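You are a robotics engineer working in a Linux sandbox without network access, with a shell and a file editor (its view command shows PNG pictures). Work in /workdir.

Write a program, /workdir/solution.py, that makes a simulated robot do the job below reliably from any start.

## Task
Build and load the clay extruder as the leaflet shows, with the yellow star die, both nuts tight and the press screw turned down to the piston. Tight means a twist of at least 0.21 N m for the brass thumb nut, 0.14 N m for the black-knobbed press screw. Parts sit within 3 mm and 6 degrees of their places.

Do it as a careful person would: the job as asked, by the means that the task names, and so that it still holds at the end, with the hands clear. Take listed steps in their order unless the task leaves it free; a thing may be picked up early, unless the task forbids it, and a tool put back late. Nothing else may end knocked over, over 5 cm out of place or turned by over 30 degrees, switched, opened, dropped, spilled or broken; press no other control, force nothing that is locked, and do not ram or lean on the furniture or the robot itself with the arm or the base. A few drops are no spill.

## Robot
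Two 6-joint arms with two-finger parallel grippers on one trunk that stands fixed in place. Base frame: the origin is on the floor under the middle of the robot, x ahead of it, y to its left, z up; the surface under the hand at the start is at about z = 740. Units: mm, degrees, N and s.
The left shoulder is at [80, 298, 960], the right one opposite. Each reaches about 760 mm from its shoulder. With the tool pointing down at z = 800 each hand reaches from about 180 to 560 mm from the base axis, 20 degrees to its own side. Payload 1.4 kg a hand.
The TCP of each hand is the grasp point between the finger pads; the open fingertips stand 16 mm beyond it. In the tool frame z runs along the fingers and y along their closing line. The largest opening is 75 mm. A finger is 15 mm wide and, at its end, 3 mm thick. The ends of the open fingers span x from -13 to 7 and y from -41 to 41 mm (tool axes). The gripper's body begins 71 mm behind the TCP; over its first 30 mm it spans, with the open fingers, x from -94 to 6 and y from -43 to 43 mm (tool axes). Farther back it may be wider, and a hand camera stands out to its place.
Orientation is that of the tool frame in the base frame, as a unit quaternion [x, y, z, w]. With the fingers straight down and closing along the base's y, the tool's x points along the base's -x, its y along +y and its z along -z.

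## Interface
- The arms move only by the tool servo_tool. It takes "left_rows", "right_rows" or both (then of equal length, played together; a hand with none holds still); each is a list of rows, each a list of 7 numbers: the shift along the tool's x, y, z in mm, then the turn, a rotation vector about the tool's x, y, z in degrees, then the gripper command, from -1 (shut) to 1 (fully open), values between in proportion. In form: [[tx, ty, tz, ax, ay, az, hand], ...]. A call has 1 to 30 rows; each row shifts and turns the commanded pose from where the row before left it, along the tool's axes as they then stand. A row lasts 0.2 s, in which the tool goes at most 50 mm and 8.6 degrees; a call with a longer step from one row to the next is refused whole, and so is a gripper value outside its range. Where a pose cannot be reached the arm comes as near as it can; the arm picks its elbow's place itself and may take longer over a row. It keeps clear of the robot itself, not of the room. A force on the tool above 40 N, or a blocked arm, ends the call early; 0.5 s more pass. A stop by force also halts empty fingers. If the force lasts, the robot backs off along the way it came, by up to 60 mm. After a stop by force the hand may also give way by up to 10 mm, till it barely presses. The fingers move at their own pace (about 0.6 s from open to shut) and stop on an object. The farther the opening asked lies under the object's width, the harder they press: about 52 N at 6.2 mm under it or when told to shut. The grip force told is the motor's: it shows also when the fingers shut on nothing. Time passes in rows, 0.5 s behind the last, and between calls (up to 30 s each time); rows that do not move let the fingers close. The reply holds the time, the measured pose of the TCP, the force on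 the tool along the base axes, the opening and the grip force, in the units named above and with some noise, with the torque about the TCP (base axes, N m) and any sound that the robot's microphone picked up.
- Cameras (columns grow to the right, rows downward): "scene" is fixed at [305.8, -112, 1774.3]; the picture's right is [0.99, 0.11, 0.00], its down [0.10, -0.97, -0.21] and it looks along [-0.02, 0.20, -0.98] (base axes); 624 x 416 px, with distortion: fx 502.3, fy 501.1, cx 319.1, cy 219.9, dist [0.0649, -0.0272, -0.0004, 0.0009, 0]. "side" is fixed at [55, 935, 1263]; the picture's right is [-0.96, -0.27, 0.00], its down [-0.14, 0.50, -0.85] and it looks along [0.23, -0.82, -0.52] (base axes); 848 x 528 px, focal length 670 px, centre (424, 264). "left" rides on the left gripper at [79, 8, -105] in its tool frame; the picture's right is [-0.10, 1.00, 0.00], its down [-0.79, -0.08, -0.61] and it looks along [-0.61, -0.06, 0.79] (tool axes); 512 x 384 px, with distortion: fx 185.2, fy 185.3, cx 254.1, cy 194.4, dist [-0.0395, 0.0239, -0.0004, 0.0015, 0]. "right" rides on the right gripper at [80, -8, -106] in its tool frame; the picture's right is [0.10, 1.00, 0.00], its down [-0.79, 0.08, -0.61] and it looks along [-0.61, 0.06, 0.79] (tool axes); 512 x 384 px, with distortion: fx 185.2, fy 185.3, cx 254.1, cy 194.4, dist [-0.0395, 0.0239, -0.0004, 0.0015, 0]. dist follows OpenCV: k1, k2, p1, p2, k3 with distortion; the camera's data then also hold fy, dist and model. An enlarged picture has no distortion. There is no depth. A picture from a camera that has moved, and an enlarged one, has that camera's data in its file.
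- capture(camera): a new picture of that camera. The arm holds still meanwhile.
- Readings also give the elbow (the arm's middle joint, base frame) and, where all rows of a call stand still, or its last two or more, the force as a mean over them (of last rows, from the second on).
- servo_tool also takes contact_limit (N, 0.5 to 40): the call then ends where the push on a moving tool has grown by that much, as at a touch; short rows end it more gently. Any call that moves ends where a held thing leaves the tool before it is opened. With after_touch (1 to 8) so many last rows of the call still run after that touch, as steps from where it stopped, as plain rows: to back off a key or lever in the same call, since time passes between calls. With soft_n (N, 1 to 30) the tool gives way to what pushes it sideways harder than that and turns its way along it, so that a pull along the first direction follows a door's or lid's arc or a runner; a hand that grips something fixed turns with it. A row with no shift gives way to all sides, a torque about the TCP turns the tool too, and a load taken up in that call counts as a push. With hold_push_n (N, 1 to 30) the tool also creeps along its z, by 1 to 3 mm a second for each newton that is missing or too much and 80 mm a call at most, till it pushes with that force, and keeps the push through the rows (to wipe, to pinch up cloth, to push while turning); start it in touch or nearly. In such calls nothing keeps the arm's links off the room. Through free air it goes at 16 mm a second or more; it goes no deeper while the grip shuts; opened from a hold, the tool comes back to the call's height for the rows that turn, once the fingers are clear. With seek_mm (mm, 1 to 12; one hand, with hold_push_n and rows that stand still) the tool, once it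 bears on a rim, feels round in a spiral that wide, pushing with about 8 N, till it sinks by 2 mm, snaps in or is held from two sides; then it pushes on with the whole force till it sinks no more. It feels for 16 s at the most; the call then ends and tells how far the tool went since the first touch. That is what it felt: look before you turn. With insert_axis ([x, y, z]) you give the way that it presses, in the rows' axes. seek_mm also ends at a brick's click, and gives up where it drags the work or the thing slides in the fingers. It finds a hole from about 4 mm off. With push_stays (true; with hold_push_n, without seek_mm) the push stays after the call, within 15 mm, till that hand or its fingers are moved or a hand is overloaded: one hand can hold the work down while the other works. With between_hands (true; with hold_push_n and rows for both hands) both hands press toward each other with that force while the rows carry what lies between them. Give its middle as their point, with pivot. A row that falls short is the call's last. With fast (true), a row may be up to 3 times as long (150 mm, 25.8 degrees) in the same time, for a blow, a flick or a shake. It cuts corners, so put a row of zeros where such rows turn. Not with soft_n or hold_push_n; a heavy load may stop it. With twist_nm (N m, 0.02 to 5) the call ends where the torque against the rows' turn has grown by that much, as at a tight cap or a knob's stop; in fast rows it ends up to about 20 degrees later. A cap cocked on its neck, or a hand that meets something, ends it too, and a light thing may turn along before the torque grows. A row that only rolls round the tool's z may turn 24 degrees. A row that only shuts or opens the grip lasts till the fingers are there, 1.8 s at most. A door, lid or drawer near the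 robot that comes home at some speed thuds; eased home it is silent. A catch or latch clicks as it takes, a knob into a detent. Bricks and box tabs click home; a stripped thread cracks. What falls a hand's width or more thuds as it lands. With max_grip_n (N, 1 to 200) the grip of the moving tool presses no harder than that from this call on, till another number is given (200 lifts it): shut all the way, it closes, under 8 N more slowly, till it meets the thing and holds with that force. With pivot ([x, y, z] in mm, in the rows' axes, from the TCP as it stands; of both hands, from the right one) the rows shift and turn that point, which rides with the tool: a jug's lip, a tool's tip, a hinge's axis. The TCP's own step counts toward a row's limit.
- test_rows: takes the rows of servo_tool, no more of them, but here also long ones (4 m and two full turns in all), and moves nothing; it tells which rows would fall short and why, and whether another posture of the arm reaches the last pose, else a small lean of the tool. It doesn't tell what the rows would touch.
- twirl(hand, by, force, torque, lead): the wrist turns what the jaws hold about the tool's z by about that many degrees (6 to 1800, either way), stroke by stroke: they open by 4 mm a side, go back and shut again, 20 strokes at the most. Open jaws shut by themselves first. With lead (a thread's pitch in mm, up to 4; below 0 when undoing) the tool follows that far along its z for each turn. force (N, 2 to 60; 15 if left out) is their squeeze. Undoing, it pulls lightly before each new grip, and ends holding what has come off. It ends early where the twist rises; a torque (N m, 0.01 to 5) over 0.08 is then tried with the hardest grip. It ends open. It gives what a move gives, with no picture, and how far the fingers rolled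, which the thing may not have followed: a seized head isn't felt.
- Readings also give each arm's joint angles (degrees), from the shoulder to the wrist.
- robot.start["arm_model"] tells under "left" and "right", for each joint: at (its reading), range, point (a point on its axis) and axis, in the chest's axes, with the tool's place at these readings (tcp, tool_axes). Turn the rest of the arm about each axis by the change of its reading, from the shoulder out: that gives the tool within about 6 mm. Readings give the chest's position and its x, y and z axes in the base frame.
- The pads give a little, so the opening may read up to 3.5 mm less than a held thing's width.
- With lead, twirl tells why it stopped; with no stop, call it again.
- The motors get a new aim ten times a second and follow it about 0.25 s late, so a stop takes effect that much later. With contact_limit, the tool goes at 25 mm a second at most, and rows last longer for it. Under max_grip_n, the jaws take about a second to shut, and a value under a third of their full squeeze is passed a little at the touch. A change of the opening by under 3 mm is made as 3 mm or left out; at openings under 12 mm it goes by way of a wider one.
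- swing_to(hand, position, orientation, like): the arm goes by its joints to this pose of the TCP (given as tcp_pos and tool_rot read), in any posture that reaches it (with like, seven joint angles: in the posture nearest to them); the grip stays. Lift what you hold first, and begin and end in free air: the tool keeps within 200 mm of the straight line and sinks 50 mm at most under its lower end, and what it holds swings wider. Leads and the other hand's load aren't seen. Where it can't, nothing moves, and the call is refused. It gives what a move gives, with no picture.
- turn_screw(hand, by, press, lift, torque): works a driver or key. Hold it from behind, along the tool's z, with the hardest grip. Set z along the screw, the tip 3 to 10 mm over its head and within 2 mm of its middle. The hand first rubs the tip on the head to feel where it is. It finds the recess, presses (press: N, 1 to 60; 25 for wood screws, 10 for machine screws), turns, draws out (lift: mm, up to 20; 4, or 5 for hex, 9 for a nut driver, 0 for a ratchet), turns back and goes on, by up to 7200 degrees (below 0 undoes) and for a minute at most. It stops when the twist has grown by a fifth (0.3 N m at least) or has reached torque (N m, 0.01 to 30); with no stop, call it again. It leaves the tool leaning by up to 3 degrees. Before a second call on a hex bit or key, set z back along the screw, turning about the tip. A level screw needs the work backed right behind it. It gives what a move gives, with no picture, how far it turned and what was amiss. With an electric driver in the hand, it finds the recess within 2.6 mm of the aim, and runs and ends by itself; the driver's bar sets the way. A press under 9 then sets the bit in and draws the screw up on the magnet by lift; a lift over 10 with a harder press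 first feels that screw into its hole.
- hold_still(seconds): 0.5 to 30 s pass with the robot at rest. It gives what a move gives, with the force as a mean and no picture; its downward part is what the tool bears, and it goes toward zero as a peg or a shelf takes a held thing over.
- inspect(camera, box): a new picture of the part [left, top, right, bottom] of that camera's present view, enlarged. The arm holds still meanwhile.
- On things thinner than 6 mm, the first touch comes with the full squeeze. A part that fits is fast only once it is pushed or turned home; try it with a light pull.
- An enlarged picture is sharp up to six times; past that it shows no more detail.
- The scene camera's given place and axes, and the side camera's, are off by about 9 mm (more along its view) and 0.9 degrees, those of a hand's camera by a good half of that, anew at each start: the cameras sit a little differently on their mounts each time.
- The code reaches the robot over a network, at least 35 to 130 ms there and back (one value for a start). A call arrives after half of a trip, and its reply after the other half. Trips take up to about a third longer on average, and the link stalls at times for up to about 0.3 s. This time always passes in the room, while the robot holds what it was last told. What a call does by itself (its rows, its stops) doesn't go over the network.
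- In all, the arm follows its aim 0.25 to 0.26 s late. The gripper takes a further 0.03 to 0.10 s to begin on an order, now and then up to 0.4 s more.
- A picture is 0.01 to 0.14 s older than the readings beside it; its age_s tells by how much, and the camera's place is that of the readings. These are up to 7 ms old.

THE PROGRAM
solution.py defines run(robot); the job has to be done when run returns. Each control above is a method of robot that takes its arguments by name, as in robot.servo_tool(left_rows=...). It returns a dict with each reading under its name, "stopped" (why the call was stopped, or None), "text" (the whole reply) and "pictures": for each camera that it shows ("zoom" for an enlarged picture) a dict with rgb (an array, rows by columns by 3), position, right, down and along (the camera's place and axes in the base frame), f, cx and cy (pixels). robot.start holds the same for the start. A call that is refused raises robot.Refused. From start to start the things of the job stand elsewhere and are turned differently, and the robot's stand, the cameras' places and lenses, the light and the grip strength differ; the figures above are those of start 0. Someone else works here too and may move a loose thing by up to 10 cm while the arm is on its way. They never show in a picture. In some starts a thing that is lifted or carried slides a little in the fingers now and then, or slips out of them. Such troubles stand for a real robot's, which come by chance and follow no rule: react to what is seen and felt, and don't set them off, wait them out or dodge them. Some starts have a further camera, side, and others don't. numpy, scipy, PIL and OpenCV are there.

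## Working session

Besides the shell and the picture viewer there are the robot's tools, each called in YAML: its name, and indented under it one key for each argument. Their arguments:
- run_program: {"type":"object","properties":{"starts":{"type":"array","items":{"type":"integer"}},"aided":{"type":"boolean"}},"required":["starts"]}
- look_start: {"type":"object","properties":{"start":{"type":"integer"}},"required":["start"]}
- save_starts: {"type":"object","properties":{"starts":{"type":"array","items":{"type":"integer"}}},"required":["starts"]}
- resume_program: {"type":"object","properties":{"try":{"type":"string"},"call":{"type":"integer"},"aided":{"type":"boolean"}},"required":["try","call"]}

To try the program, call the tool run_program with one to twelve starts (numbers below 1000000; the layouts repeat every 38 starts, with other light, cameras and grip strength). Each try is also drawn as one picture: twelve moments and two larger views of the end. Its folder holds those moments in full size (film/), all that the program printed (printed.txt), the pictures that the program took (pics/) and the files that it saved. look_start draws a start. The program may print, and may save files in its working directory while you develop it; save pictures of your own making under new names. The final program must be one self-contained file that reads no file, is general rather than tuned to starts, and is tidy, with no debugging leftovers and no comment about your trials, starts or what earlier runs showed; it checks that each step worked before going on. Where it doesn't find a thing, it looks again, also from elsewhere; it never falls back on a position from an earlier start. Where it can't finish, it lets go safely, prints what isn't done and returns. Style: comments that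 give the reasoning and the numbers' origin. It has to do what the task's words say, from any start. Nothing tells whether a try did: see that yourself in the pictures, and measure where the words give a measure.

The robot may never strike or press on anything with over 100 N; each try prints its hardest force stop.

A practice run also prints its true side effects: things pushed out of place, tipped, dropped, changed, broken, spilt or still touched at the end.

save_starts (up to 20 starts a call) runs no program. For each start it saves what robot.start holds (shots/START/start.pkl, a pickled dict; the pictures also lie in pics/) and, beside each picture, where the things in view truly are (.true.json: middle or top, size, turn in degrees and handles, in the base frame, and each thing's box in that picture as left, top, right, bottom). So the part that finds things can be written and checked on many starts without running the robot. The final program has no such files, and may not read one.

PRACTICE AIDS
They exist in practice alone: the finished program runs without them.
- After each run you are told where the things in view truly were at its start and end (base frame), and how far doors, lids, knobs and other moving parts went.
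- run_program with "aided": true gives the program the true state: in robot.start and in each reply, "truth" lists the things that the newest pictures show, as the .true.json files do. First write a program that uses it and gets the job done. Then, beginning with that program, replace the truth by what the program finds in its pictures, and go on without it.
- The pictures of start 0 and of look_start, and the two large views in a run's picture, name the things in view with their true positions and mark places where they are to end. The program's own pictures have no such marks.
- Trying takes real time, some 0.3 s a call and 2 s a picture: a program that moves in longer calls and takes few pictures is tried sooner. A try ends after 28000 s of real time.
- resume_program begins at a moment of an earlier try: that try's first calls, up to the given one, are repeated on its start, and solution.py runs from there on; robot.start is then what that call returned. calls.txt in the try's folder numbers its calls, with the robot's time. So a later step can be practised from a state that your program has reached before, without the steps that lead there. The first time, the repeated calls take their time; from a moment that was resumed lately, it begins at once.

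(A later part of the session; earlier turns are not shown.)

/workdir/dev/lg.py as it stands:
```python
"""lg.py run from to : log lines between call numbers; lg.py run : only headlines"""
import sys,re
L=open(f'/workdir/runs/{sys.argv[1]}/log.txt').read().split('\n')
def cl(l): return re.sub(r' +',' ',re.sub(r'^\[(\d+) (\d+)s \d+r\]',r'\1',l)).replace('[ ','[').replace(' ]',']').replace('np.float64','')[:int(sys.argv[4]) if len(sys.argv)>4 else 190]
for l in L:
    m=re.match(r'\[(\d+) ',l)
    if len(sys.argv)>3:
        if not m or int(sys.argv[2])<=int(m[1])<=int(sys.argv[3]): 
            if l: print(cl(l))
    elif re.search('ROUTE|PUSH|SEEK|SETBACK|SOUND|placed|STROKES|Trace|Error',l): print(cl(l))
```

View /tmp/m.png

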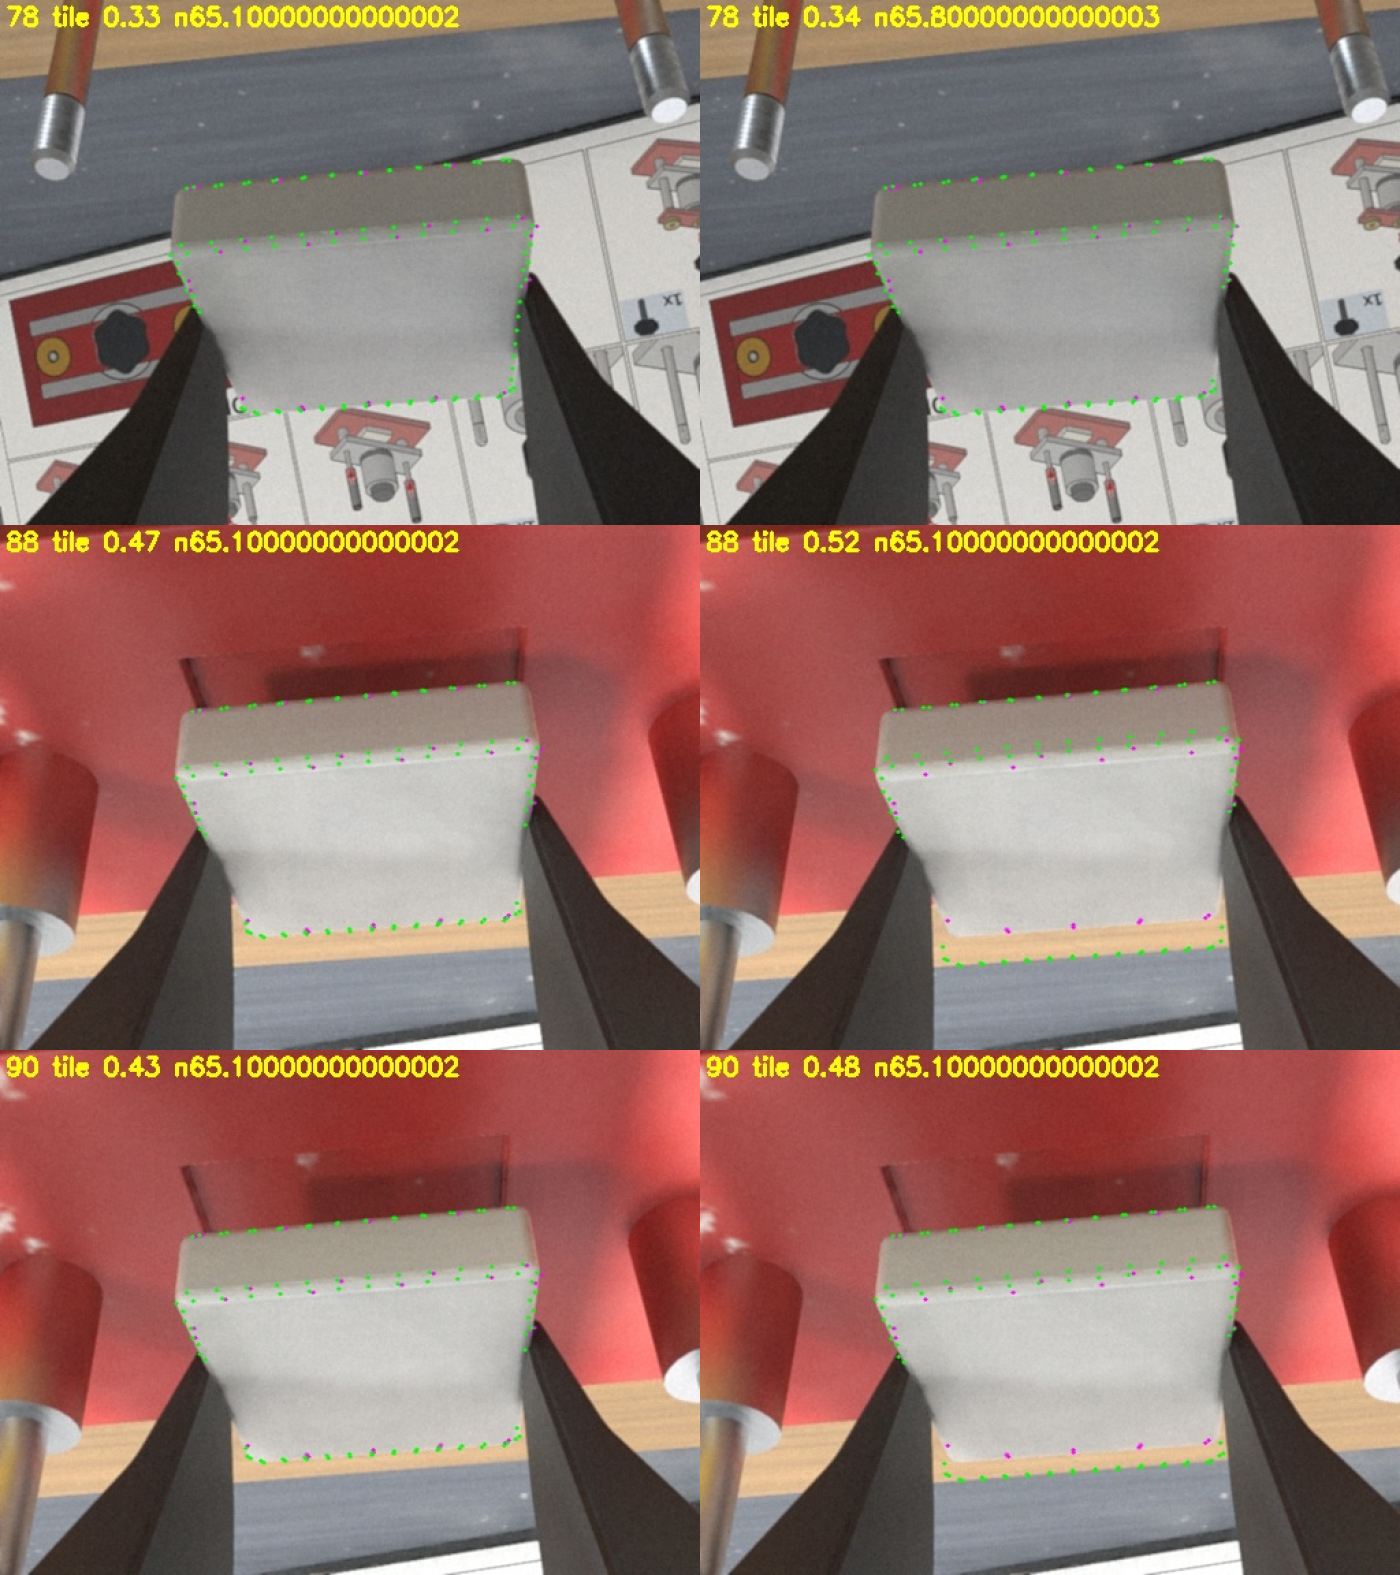

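```bash
cd /workdir && for f in runs/03[56]_*/log.txt; do grep -H "  hand " $f | tr -d '[]' | awk '{if ($7>$6+0.04) print substr($1,6,25),$5,$6,$7,"|",$8,$9,$10,$11,$12,$13}'; done; echo; python3 dev/lg.py 036_start14 566 627 125 | grep -v change | awk '/press/{c++; if(c>8&&c%3) next} {print}'
```

```text
036_start11/log.txt:961 14.1 0.17 0.28 | -2.64 0.22 10.64 -1.1 3.15 0.86
036_start11/log.txt:963 14.1 0.15 0.32 | 0.07 0.19 10.91 -1.08 -2.4 0.97
036_start14/log.txt:88 48.8 0.47 0.52 | 2.06 -0.3 -3.24 0. -9.68 -0.09
036_start14/log.txt:90 48.8 0.43 0.48 | 1.39 -0.24 -2.37 0.14 -6.19 -0.26
036_start14/log.txt:644 28.7 0.75 0.8 | -0.49 -0.37 -1.94 -0.03 0.1 0.05
036_start14/log.txt:975 13.5 0.15 0.34 | -12.25 -1.49 2.95 0.42 3.55 -0.45
036_start14/log.txt:977 13.5 0.18 0.34 | -13.23 -1.45 3.32 0.38 5.37 -0.41
036_start17/log.txt:79 49.0 0.35 0.4 | 3.66 0.11 -1.82 0. -4.23 0.12
036_start17/log.txt:81 49.0 0.36 0.4 | 0.1 0.2 -0.09 0.07 -0.39 0.15
036_start17/log.txt:838 43.0 0.49 0.56 | 3.08 -1.94 0.36 -13.79 1.66 1.99
036_start17/log.txt:840 43.0 0.49 0.56 | 3.09 -1.9 0.35 -13.79 1.65 1.99
036_start39/log.txt:266 53.8 0.49 0.69 | 3.56 0.22 2.95 -0.18 0.48 0.13
036_start39/log.txt:268 53.8 0.46 0.71 | 3.54 0.23 2.96 -0.11 0.51 0.08
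036_start4/log.txt:100 48.8 0.33 0.42 | 2.06 0.29 2.11 0.2 -3.66 0.09
036_start4/log.txt:102 48.8 0.33 0.41 | 2.14 0.32 2.04 0.19 -3.58 0.08
036_start56/log.txt:825 14.2 0.18 0.3 | -0.72 -0.24 7.56 0.39 0.17 -0.85
036_start6/log.txt:433 35.6 0.57 0.71 | 1.41 0.36 4.82 -0.13 -2.15 0.39
036_start6/log.txt:435 35.6 0.48 0.69 | 1.35 0.36 4.92 -0.14 -2.2 0.39
036_start7/log.txt:435 35.6 0.41 0.71 | -3.74 0.4 -0.08 0.16 -0.69 0.32
036_start7/log.txt:437 35.6 0.4 0.71 | -3.79 0.4 -0.01 0.18 -0.7 0.29
036_start7/log.txt:869 13.6 0.19 0.26 | 1.95 -0.67 6.55 0.51 -4.35 -0.56
036_start7/log.txt:918 10.2 0.5 0.56 | -2.62 3.08 -1.03 12.09 3.97 -9.35
036_start7/log.txt:941 42.8 0.39 0.5 | 0.83 0.67 -4.46 6.43 -1.15 5.59
036_start7/log.txt:943 42.8 0.4 0.5 | -0.18 1.71 -2.66 12.41 -0.29 10.3

569 hand 35.3 0.64 0.65 [-0.7 -0.33 -0.22 0.06 -0.1 -0.16] foot [-0.76 -0.33 -0.24]
571 stand 0.64 352.8 [1.03 3.55 0.8 0.5 -0.05 0.23]
571 seat [1.1 3.45 0.75 0.51 -0.07 0.23] off [0. 0.]
576 settled 5 [-0.83 0.07 0.1 0.09 -0.96 0.41]
577 press [0. 0. -6.5] [0 0 0] foot [2.79 0.35 -1.04] turn [0.18 0.96 0.35] [0.1 -0.1 -2.9]
578 press [-2.5 -0.21 -1.] [-0.3 0. -2.5] foot [-1.53 0.13 -0.99] turn [0. 0.34 0.21] [2.4 -0.3 -2.1]
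579 press [3.12 1.25 -1.] [0.45 0. -2.5] foot [0.97 1. -1.45] turn [-0.03 -0.1 0.1] [-5.1 0.2 -1.2]
580 press [3.12 0.73 -1.] [0.95 0. -2.5] foot [3.34 0.12 -1.55] turn [-0.05 -0.23 0.13] [-2.9 1.8 0.2]
581 press [-3.75 1.26 -1.] [-0.86 0. -2.5] foot [-1.65 1.23 -1.4] turn [0.16 0.45 0.11] [-1. 0.6 -1.4]
582 press [-3.75 0.6 -1.] [-1.01 0. -2.5] foot [-6.46 0.59 -0.54] turn [-0.13 -0.45 0.17] [2.8 -0.8 -0.2]
583 press [4. -1.68 -1.] [0.91 0. -2.5] foot [4.07 0.79 -1.37] turn [-0.14 -0.32 -0.06] [-5.8 2. -2.6]
584 press [-4. -1.81 -1.] [-0.84 0. -2.5] foot [-2.36 -1.31 -0.89] turn [0.05 0.31 0.11] [7.7 -1.2 -0.8]
585 press [4. 3.45 -1.] [0.8 0. -2.5] foot [4.08 1.6 -1.79] turn [-0.02 -0.23 0.38] [-7. 0.3 -3.1]
588 press [4. -3.98 -1.] [0.85 0. -2.5] foot [3.9 -1.38 -1.18] turn [-0.27 -0.02 -0.02] [-4.5 1.9 -3.]
591 press [-1.5 0.66 -1.] [-0.3 0. -2.5] foot [0.37 -1.79 0.06] turn [0.31 0.62 0.5] [4.3 -1.7 1.2]
594 press [-1.5 1.58 -1.] [-1.8 0. -2.5] foot [-0.34 -2.81 0.05] turn [0.37 0.39 0.64] [2.6 -2.9 0.]
597 press [1.88 2.28 -1.] [2.75 0. -2.5] foot [-0.09 -2.28 -0.89] turn [0.26 -0.59 0.02] [-4.1 -0.9 -4.4]
600 press [-2.25 2.6 -1.] [-2.7 0. -2.5] foot [-0.81 -3.02 -0.06] turn [0.58 0.18 0.47] [1.4 -3.7 -2.3]
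603 press [2.4 0.56 -1.] [2.7 0. -2.5] foot [0.28 -0.96 -0.44] turn [0.44 -0.93 -0.35] [1.2 -0.5 -1.]
606 press [-2.4 0.02 -1.] [-2.7 0. -2.5] foot [-1.29 -1.37 -0.45] turn [0.55 0.24 -0.07] [0.3 -0.7 0.4]
609 press [2.4 2.86 -1.] [3. 0. -2.5] foot [0.3 -2.15 -0.68] turn [0.45 -0.75 -0.14] [-4.6 -0.6 -1.8]
612 press [-2.4 3.38 -1.] [-3. 0. -2.5] foot [-0.96 -3.07 -0.05] turn [0.74 0.16 0.46] [3.3 -3.8 -1.3]
615 press [2.4 0.3 -1.] [3. 0. -2.5] foot [0.44 -1.54 -0.24] turn [0.56 -0.5 -0.22] [0.4 1.2 2.]
618 press [2.4 0.53 -1.] [2. 0. -2.5] foot [0.38 -1.93 -6.14] turn [-0.1 -0.68 0.23] [2.1 0. -0.7]
619 lower 128.0 [0. 0.] [-1.22 0.67 127.69] [5. -1.9 -2.1]
620 lower 128.0 [0.61 -0.34] [-2.05 0.64 127.68] [-0.9 -0.8 -2.]
621 lower 128.0 [1.28 -0.55] [-3.16 0.92 127.88] [-1.5 -2.2 -1.6]
627 stand 0.69 311.6 [0.36 1.38 0.73 0.33 -0.07 -0.23]
627 placed yoke 48.5 0.67 391.2 [-1.1 -0.11 -0.2 1.24 -0.33 179.9]
```

```bash
cd /workdir && python3 dev/lg.py 036_start56 | tail -14 | cut -c1-150
```

```text
461 placed yoke 48.8 0.65 389.2 [-0.62 -0.37 0.41 0.01 0.29 179.95]
464 ROUTE thumb nut left 0.23 29 [-1.31 0. 21.39 0. -7.5 0.] [-0.7 56.02 166.81] True
498 placed thumb nut 41.6 0.63 182.4 [-0.21 0.74 -0.29 0.06 0.27 -9.71]
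499 STROKES left 1.98 [-1.31 0. 21.39 0. -7.5 0.] 60
647 ROUTE thumb nut left 0.82 29 [-3.83 0. 21.92 0. -22.5 0.] [-2.49 -57.42 167.64] True
681 placed thumb nut 40.6 0.59 182.4 [-0.06 0.38 -0.08 0.96 0.58 -39.46]
682 STROKES left 2.04 [-1.31 0. 21.39 0. -7.5 0.] 30
809 ROUTE press screw right 15.44 14.3 [0. 29.2 64.85 -90. -0. 0.] [-5.93 -27.63 202.9] True
838 SETBACK the press screw does not catch its thread
854 SETBACK the press screw does not catch its thread
877 ROUTE press screw right 0.71 44.0 [-9.91 0. 64.18 -0. -97.5 -0.] [-122.41 -272.41 31.54] False
903 ROUTE press screw left 3.03 44.0 [-5. 0. 73.75 0. -30. 0.] [-6.38 2.62 212.36] True
938 placed press screw 56.8 0.54 290.0 [-1.04 0.98 -0.69 0.61 0.91 -21.76]
939 STROKES left 0.6 [-2.59 0. 73.8 0. -15. 0.] 45
```

```bash
cd /workdir; wc -l src/*.py; cat build.py
```

```text
    19 src/00_head.py
    84 src/10_poses.py
   258 src/20_shapes.py
   195 src/30_vision.py
   321 src/40_arm.py
    66 src/45_hand.py
   304 src/50_parts.py
   142 src/60_plan.py
   179 src/70_scene.py
   858 src/80_job.py
    13 src/90_run.py
  2439 total
"""build.py [final | tail.py ...]: joins src/*.py into dev/ext.py; solution.py = that plus optional dev tails. final strips say()/checkpoint() lines."""
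import glob,sys,re
src=''.join(open(f).read() for f in sorted(glob.glob('/workdir/src/*.py'))).rstrip()+'\n'
open('/workdir/dev/ext.py','w').write(src)
if len(sys.argv)>1 and sys.argv[1]=='final':open('/workdir/solution.py','w').write(re.sub(r'(?m)^ *(say|checkpoint)\(.*\n','',src))
elif len(sys.argv)>1:open('/workdir/solution.py','w').write(src+'\n\n'+''.join(open('/workdir/dev/'+t).read() for t in sys.argv[1:]))
```

```bash
cd /workdir; cat src/80_job.py | sed -n 1,420p
```

```text
# -------------------------------------------------------------------- the job

class Job:
    def __init__(self, robot):
        self.robot = robot
        self.arms = [Arm(robot, name) for name in SHOULDERS]
        self.fixtures = [Thing(PLATFORM), Thing(Shape(Box(400, 900, 700, 905, x=600)))]
        self.loose, self.built, self.clutter = [], [], []
        self.doubted, self.cleared = [], []     # where parts were missed, and the kinds that were moved aside
        self.leg, self.gripped = None, None     # how the part in the hand was taken, and how it sat then
        self.aimed_at, self.inserting = None, False
        self.stand = self.scene_camera = self.surveyed = None

    def things(self, but=None):
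        return [t for t in (*self.fixtures, *self.clutter, *self.loose, *self.built) if t is not but]

    def travel(self, arm, goal, margin=20):
        path = free_path(arm, goal, [GROUND, *self.things()], arm.held, margin)
        if len(path) == 1:
            arm.go(goal, pace=28 if arm.held else 42)
        else:
            arm.follow(path, pace=28 if arm.held else 42)

    def park(self, arm):
        """Swings the arm out to its side, clear of the other arm and of the scene camera's view."""
        goal = np.array([85 if arm.name == "left" else -85, -5, 12, -14, 0, 0])
        if abs(goal - arm.q).max() > 5:
            self.travel(arm, goal)

    def only(self, arm):
        for other in self.arms:
            if other is not arm:
                self.park(other)

    def find_bench(self):
        for arm in sorted(self.arms, key=lambda arm: -abs(arm.tool[1, 3])):
            self.park(arm)
        self.scene_camera, base = find_bench(self.robot)
        self.fixtures = [Thing(Shape(BLOCK)), Thing(PLATFORM, base)]
        self.stand = Thing(STAND)
        self.built = [self.stand]
        for arm in self.arms:
            arm.model.given_shoulder = base @ SHOULDERS[arm.name]
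            arm.model.update()

    def lookouts(self, arm, points):
        """Random postures from which the hand's camera sees all the points, each with the room round it."""
        toward = apply(inv(arm.model.shoulder), points.mean(0))
        middle = np.array([np.degrees(np.arctan2(toward[1], toward[0])), 30, 10, -17, 0, 0])
        for q in middle + np.random.default_rng(1).uniform(-1, 1, (2500, 6)) * (35, 40, 45, 33, 30, 80):
            q[3] -= q[1] + q[2]     # drawn as the hand's pitch
            seen = apply(inv(arm.model.frames(q, 0)[6] @ arm.model.mount), points)
            # The hand camera sees 54 degrees to the sides and 46 up; the fingers fill its lower part.
            if (room(q) > 10 and (abs(seen[:, 0]) < seen[:, 2]).all() and norm(seen.mean(0)) < 520
                    and (abs(seen[:, 1] + .25 * seen[:, 2]) < .6 * seen[:, 2]).all()):
                yield q, gap(arm, q, [GROUND, *self.things()], enough=80)

    def calibrate(self, arm):
        """Looks at the stand from postures that tell most about the arm's errors."""
        self.only(arm)
        postures = [(q, room_left, arm.model.camera(q, 0)[1]) for q, room_left in self.lookouts(arm, STAND.corners)]
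        for _ in range(min(14, len(postures))):
            known = len(arm.model.records)
            if known >= 8:
                return
            margin = 35 if known else 75    # before the first picture the hand may be 40 mm off

            def worth(posture):
                q, room_left, slopes = posture
                gain = np.linalg.slogdet(arm.model.REST + slopes @ arm.model.cov @ slopes.T)[1]
                return gain - abs(q - arm.q).max() / 50 - 100 * (room_left < margin)

            q = postures.pop(int(np.argmax([worth(p) for p in postures])))[0]
            self.travel(arm, q, margin=30 if known else 60)
            sight = arm.look(self.loose, None, Shape(Box(75, 110, 0, ROD_TOP + 20)).corners)
            found = sight.find_camera(wide=known < 4)
            if found.score > .4 and found.count > 30:
                gained = np.linalg.inv(found.cov) - np.linalg.inv(sight.doubt)
                arm.model.learn(arm.q, arm.trail, found.pose, gained)
        raise Setback(f"the {arm.name} camera does not find the stand")

    def missing(self):
        """The kinds of the parts that are neither built in nor known to lie about."""
        kinds = [step.kind for step in STEPS]
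        for part in (*self.built[1:], *self.loose):
            kinds.remove(part.kind)
        return kinds

    def doubts(self, spot):
        """How often a close look has missed a part at that spot."""
        return sum(norm((spot - other)[:2]) < 12 for other in self.doubted)

    def overview(self):
        for arm in self.arms:
            self.park(arm)
        return zoom(self.robot, "scene")

    def unmoved(self, things, view):
        """Those things that look the same in the scene camera's view as at the last survey, or are hidden."""
        kept = []
        for thing in things:
            before, points = self.surveyed.tone, apply(thing.place, thing.shape.skin)
            change = norm(view.tone * np.median(before / view.tone, (0, 1)) - before)[..., None]
            pixels = view.project(apply(inv(self.scene_camera), points))
            shown = view.shows(pixels)
            for built in self.built:
                shown &= ~built.shape.hides(apply(inv(built.place), points), (inv(built.place) @ self.scene_camera)[:3, 3])
            # Grain changes the tone by less than 1.
            say('   change', getattr(getattr(thing, 'kind', 0), 'name', 'clutter'), (view.sample(change, pixels)[shown] > 1.5).sum() / max(shown.sum(), 1), np.percentile(view.sample(change, pixels), 70))
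            if (view.sample(change, pixels)[shown] > 1.5).sum() <= .3 * shown.sum():
                kept.append(thing)
        return kept

    def anything_moved(self):
        things = self.loose + self.clutter
        return self.unmoved(things, self.overview()) != things

    def survey(self, wanted=None):
        """Finds the loose things anew. For a wanted part that the scene camera misses, the hands look round."""
        whole = self.overview()
        tiles = [Shape(Box(120, 110, TABLE, 40, x, y)).corners for y in range(-400, 401, 200) for x in (-120, 100)]
        survey = Survey([whole, *map(self.scene_view, tiles)], self.scene_camera, self.stand)
        self.loose = [part for part in self.loose if part.perched or self.unmoved([part], whole)]
        self.clutter, self.surveyed = survey.find_clutter(), whole
        self.add_parts(survey)
        for base in (self.stand, self.fixtures[0]):
            if wanted in self.missing():
                self.seek_on(base, wanted, survey)
        for x, y in product((-90, 130), (0, 200, -200, 400, -400)):
            if wanted not in self.missing() or any(part.kind is wanted for part in self.loose):
                return
            self.look_round(self.arms[y < 0], x, y)

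    def scene_view(self, points):
        return zoom(self.robot, "scene", apply(inv(self.scene_camera), points), 1)

    def view_from(self, arm, eye, region):
        """Brings the hand's camera as near to the eye point as it gets with the region in view, if at all."""
        postures = [q for q, room_left in self.lookouts(arm, region) if room_left > 40]
        if postures:
            self.only(arm)
            self.travel(arm, min(postures, key=lambda q: norm(arm.model.camera(q, 0)[0][:3, 3] - eye)))
        return bool(postures)

    def look_round(self, arm, x, y):
        """Seeks the missing parts about a spot, with a hand's camera from straight above."""
        region = Shape(Box(100, 100, TABLE, 0, x, y)).corners
        if self.view_from(arm, (x, y, 300), region):
            quarters = [(region + corner * (1, 1, 0) + (0, 0, 20)) / 2 for corner in region[region[:, 2] == 0]]
            sight = arm.look([], None, *quarters)
            self.add_parts(Survey(sight.views, sight.camera, self.stand))

    def seek_on(self, base, kind, survey):
        """Seeks a part that may have landed on the base or against it, from above and from both sides."""
        things, region, relief = self.things(), base.surround(25), Relief(self.things())
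        spots = grid(region.min(0), region.max(0), 4.5)
        spots[:, 2] = relief.under(spots) + 10
        spots = spots[[survey.share(kind.colour, spot + kind.disc) > .3 for spot in spots]]
        if len(spots) == 0:
            return
        region = Shape(Box(*np.ptp(spots, axis=0)[:2] / 2 + 30, 0, spots[:, 2].max() + 30,
                           *(spots.min(0) + spots.max(0))[:2] / 2)).corners
        sights = [Sight([self.scene_view(region)], self.scene_camera, spread(.7, .02), things)]
        for arm, side in zip(self.arms, (1, -1)):
            if self.view_from(arm, base.middle * (1, 1, 0) + (-140, 150 * side, 340), region):
                sights.append(arm.look([GROUND, *things], region))
        fits = rummage(sights, kind, spots, relief)
        say('SEEK', kind.name, len(spots), len(sights), [(round(float(f.score), 2), round(f.count), apply(f.pose, kind.head).round(), round(lean(f.pose))) for f in fits[:4]], dump(locals()))
        for found in fits:
            part = Part(kind, found.pose, perched=True)
            if (found.score > .33 and self.doubts(part.middle) < 2
                    and survey.share(kind.colour, apply(part.place, kind.inside)) > .4):
                # A slug that has fallen into the barrel is where it belongs, and can't be taken out.
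                home = kind is SLUG and self.built[-1].distance(part.middle[None]) < -5
                (self.built if home else self.loose).append(part)
                return

    def add_parts(self, survey):
        for thing in self.things():
            survey.claim(thing, 20 if thing is self.stand else TABLE)
        # What has twice proved to be no part is passed over.
        survey.spots = [spot for spot in survey.spots if self.doubts(spot) < 2]
        self.loose += survey.find_parts(self.missing(), [self.fixtures[0], *self.built, *self.loose])
        say('SURVEY', [(p.kind.name, p.place[:3, 3].round(), round(lean(p.place))) for p in self.loose], len(self.clutter))

    def stack_before(self, step):
        """The parts of all earlier steps, at their seats."""
        number = next(n for n, other in enumerate(STEPS) if other is step)
        return [Thing(s.kind.shape, self.stand.place @ s.spot @ shift(z=s.seat)) for s in STEPS[:number]]

    def resting_sites(self, kind, place, things):
        """For each arm, the ways to take a part from a place or lay it there."""
        return [Site(arm, kind, place, self.lift_for(kind, place), things, self.play(place),
                     steepest=100 if self.over_stand(place) else 61) for arm in self.arms]

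    def seat_sites(self, step, things):
        """The ways to hold a part at its seat. At the end of the arms' reach no grip
        clears the rods all the way down, and the holder must slide the rest by itself."""
        for arm, early in product(self.arms, (0, 14, 28) if step.kind is HOLDER else (0,)):
            height = step.release + early
            site = Site(arm, step.kind, self.stand.place @ step.spot @ shift(z=height), max(ROD_TOP + 12 - height, 25),
                        things, play=3, slant=30, steepest=100, turns=2 * bool(step.kind.pitch))
            blind = (site.tools @ arm.model.mount)[..., 2, 2] > .2      # the camera looks up, away from the stand
            site.costs += early / 2 + 10 * blind
            yield site

    def route(self, part, step, things, aside=False, clear_of=()):
        """The first leg of the cheapest way to the seat and whether it is the only one, or None.

        A part that is only moved aside for now must stay within reach when its step comes.
        A leg costs about 5; laying the part down on the way is counted as 8 more.
        """
        starts = self.resting_sites(part.kind, part.place, things)
        things = things + (self.stack_before(step) if aside else [])
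        ends = list(self.seat_sites(step, things))
        way, least = None, 60
        for start, end in () if aside else product(starts, ends):
            if leg := best_leg(start, end, least):
                way, least = (leg, True), leg.cost
        detours = []
        for place in self.free_spots(part, [*things, *clear_of]) if least > 14 else ():
            stops = self.resting_sites(part.kind, place, things)
            for start, stop in zip(starts, stops):
                if first := best_leg(start, stop, least - 9):
                    for again, end in product(stops, ends):
                        if second := best_leg(again, end, least - 8 - first.cost):
                            way, least = (first, False), first.cost + second.cost + 8
                    detours.append((-first.cost - lean(place) / 10, (first, False)))
        if not way and detours and lean(part.place) > 45:       # a tipped part may need more legs
            return best(detours, 1)[0]
        return way

    def over_stand(self, place):
        return (abs(apply(inv(self.stand.place), place[:3, 3])[:2]) < STAND.high[:2] + 5).all()

    def play(self, place):
        """By how much the fingers must open beyond a part's width; the rods leave them little room."""
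        return 4 if self.over_stand(place) else 7

    def lift_for(self, kind, place):
        """How far a part must be lifted before it may be carried off, or the hand to be clear of it."""
        heights = apply(place, kind.shape.corners)[:, 2]
        return max(HOVER, np.ptp(heights) - 60, (ROD_TOP + 10 - heights.min()) * self.over_stand(place))

    def free_spots(self, part, things):
        """Places on the board, well clear of all else, where a part could be laid down."""
        kind, tipped = part.kind, lean(part.place)
        flat = [Rz(yaw) for yaw in range(0, 1 if kind.round else 180, 45)]
        rests = [] if kind is SCREW else list(flat)
        if kind.round and tipped > 45:
            rests += [Rz(yaw) @ kind.side for yaw in range(0, 180 if kind.two_ended else 360, 45)]
        if tipped > 135 and not kind.two_ended:
            rests += [T @ Rx(180) for T in flat]
        if kind in (HOLDER, YOKE) and tipped > 135:     # it is turned over by way of its end
            rests += [Rz(yaw) @ Ry(90) for yaw in range(0, 360, 45)]
        for rest in rests:
            rest = settled(kind, shift(-120) @ rest, self.stand)
            for x, y in product((-160, -120, -80, -10, 60), range(-270, 271, 60)):
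                place = shift(*(x, y) - apply(rest, kind.head)[:2]) @ rest
                skin = apply(place, kind.shape.skin[::3])
                if (BOARD.distance(skin * (1, 1, 0) - (0, 0, 6)).max() < -5 and norm(place[:3, 3] - part.place[:3, 3]) > 60
                        and clearance(np.c_[skin, 0 * skin[:, 0]], things) > 18):
                    yield place

    def slide(self, arm, T, stride=25):
        """Takes the tool straight up or down to T, in strides that each correct the one before.
        A way up ends with the arm's reach. Returns by how much the tool stays below its goal."""
        start = arm.tool
        while T[2, 3] > start[2, 3] and room(arm.rough_joints(T)) < 3:
            T = shift(z=-3) @ T
        n = int(np.ceil(norm((T - start)[:3, 3]) / stride))
        for k in range(1, n + 1):
            arm.go(arm.joints(shift(z=(start[2, 3] - T[2, 3]) * (1 - k / n)) @ T), pace=12)
        return T[2, 3] - arm.tool[2, 3]

    def lift(self, arm, rise):
        """Takes the hand straight up. A short first stride tells if it is caught, before it drags anything."""
        start = arm.tool
        for height in (12, rise) if rise > 14 else (12,):
            if all(self.slide(arm, shift(z=height) @ start) > 8 for _ in range(2)):
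                arm.relax()
                raise Stuck(f"the {arm.name} hand is caught")

    def look_at(self, arm, thing, margin=12):
        return arm.look([GROUND, *self.things()], thing.surround(margin))

    def measure(self, arm, part):
        """Measures a loose part with the hand's camera."""
        kind, sight, head = part.kind, self.look_at(arm, part, 22), apply(part.place, part.kind.head)
        sight.hiders.remove(part)
        if part.perched:
            found = sight.find(kind.shape, part.place, spread(3, 3, 1.5, 3, 3, 3), wide=True)
        else:
            found = locate(sight, kind, head, kind.lies_like(part.place), self.stand, on_top=False, tries=600)
        say('  measure', kind.name, found.score, found.count, apply(found.pose, kind.head) - head, lean(found.pose))
        # A poor fit may only be due to the light, if the part has been found there again.
        enough = (.25 if kind.round else .45) * (.6 if self.doubts(part.middle) else 1)
        if found.score < enough + .25:
            askew = rummage([sight], kind, grid(head - 18, head + 19, 3), Relief(self.things(part)))[0]
            say('  askew', askew.score, askew.count, apply(askew.pose, kind.head) - head, lean(askew.pose))
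            if askew.score > max(found.score + .06, enough + .15) and evidence(askew) > evidence(found):
                found = askew
        if found.score < enough:
            self.doubted.append(part.middle)
            self.loose.remove(part)
            raise Setback(f"the {kind.name} is not where it was")
        part.place = found.pose

    def pick(self, part, leg):
        """Takes the part and lifts it, unless a close look shows that the grip must be planned anew."""
        arm, kind, grip = leg.arm, part.kind, part.kind.grips[leg.grip]
        width, lift, play = kind.widths[leg.grip], self.lift_for(kind, part.place), self.play(part.place)
        self.only(arm)
        arm.opening = min(75, width + (play if self.over_stand(part.place) else 24))
        self.travel(arm, arm.joints(shift(z=lift) @ leg.start))
        if self.over_stand(part.place):
            self.slide(arm, shift(z=HOVER) @ leg.start)
        self.measure(arm, part)
        tools = kind.alike(part.place) @ grip
        tool = tools[norm((tools - leg.start)[:, :3, :3].reshape(-1, 9)).argmin()]
        change, q, things = untwist(inv(leg.start) @ tool), arm.rough_joints(tool), self.things(part)
        if norm(change[:3]) > 15 or norm(change[3:]) > 12 or room(q) < 1 or gap(arm, q, things, width + play) < 0:
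            self.back_off(arm)
            return False
        opening = arm.opening = max((min(75, width + extra) for extra in (18, 14, 10, 7, play)),
                                    key=lambda w: min(gap(arm, q, things, w), (w - width) / 2))
        self.slide(arm, shift(z=HOVER - 15) @ tool)
        arm.settle(shift(z=HOVER - 15) @ tool, (2.5, min(2, (opening - width) / 4), 5))
        self.slide(arm, shift(z=1) @ tool, 15)
        arm.settle(tool, (2.5, 2, 1.3))
        off = untwist(inv(arm.tool) @ tool)
        arm.grip(0, max_grip_n=kind.squeeze)
        say('  gripped', width, arm.width, off)
        if not arm.grips(width):
            arm.grip(opening)
            raise Setback(f"the fingers missed the {kind.name}")
        self.loose.remove(part)
        # The flat pads have centred the part between them and turned it square.
        arm.held, part.place = part, twist(off * (1, 0, 1, 0, 1, 0)) @ inv(grip)
        self.leg, self.gripped = leg._replace(start=tool), part.place
        self.lift(arm, lift)
        return True

    def check_hand(self, arm, sure=False):
        """Measures how the part sits in the fingers, since it may have slid or dropped."""
        part, tool = arm.held, arm.tool
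        if not arm.grips(part.kind.widths[self.leg.grip]):
            raise Setback(f"the {part.kind.name} slipped out of the fingers")
        seen = Thing(part.shape, tool @ part.place)
        sight = arm.look([*self.things(), seen], seen.surround(10))
        sight.doubt = spread(.1, .03)
        pads = inv(self.gripped) @ shift(*PADS)
        snug = carried(spread(.4, 1, .4, .7, 1.5, .8), pads) + spread(.01, .01, .01, .01, .01, part.kind.spin)
        # A round part may roll a little between the pads as they close, but it keeps its height.
        along = np.cross(pads[:3, 1], (0, 0, 1))
        snug[:3, :3] += np.outer(along, along) * (1.5 if part.kind.round else .5) ** 2
        slid = snug + carried(spread(4, .1, 4, .1, 8, .1), pads)
        still, moved = (sight.find(part.shape, tool @ self.gripped, cov, seen, wide=True) for cov in (snug, slid))
        say('  hand', arm.width, still.score, moved.score, untwist(inv(tool) @ (moved if moved.score > still.score + .04 else still).pose @ inv(self.gripped)), 'foot', (inv(tool) @ (moved if moved.score > still.score + .04 else still).pose - part.place)[:3, 3])
        if moved.score < still.score + .04:
            part.place = inv(tool) @ still.pose
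        elif sure:
            part.place = self.gripped = inv(tool) @ moved.pose
        else:       # edges behind the part may have misled; they look different from higher up
            self.slide(arm, shift(z=15) @ tool)
            self.check_hand(arm, sure=True)

    def let_go(self, arm):
        """Opens only as far as there is room: between the rods, fingers would wedge and lift the stand."""
        arm.relax()
        widths = [min(75, arm.width + 1.5 + extra) for extra in (12, 9, 6, 4.5, 3)]
        arm.grip(next((w for w in widths if gap(arm, arm.q, self.things(), w) > 2), widths[-1]))
        arm.held = None

    def leave(self, arm):
        """Lets the held part go where it is, on the stand."""
        part, place = arm.held, arm.tool @ arm.held.place
        self.let_go(arm)
        part.place, part.perched = place, True
        self.loose.append(part)

    def set_down(self, arm, tool):
        """Lays the held part down where it would lie if it sat in the planned grip at this tool pose."""
        part = arm.held
        place = tool @ inv(part.kind.grips[self.leg.grip])
        lift = self.lift_for(part.kind, place)
        self.travel(arm, arm.joints(shift(z=lift) @ tool))
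        self.check_hand(arm)
        tool = self.aim(arm, tool, place)
        self.slide(arm, shift(z=4) @ tool)
        arm.bear(tool, (0, 0, -1), part.middle, 4)
        self.let_go(arm)
        part.place, part.perched = place, part.perched and self.over_stand(place)
        self.loose.append(part)
        self.slide(arm, shift(z=lift) @ tool)

    def next_leg(self, part, step, aside=False):
        """The part to move next, its leg, and whether that ends at the seat; or None.
        If loose parts bar every way, the nearest of those is moved aside first."""
        if way := self.route(part, step, self.things(part), aside):
            return part, *way
        if self.route(part, step, [thing for thing in self.things() if thing not in self.loose], aside):
            around = Thing(Shape(Cylinder(130, 0, 80)), shift(*part.middle[:2]))
            for other in sorted(self.loose, key=lambda other: norm(other.middle - part.middle))[1:4]:
                if way := self.route(other, LAST_STEP[other.kind], self.things(other), True, [around]):
                    return other, *way

    def take(self, part, leg, direct):
        """Makes one leg with the part. Tells whether it is now held in a grip that serves at its seat."""
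        say('ROUTE', part.kind.name, leg.arm.name, leg.cost, part.kind.widths[leg.grip], untwist(part.kind.grips[leg.grip] @ DOWN), leg.end[:3, 3], direct)
        self.leg, self.aimed_at = leg, leg.start
        if not self.pick(part, leg):
            return False
        self.aimed_at = leg.end
        if not direct:
            self.set_down(leg.arm, leg.end)
        return direct

    def grip_cost(self, kind, place, things, limit):
```

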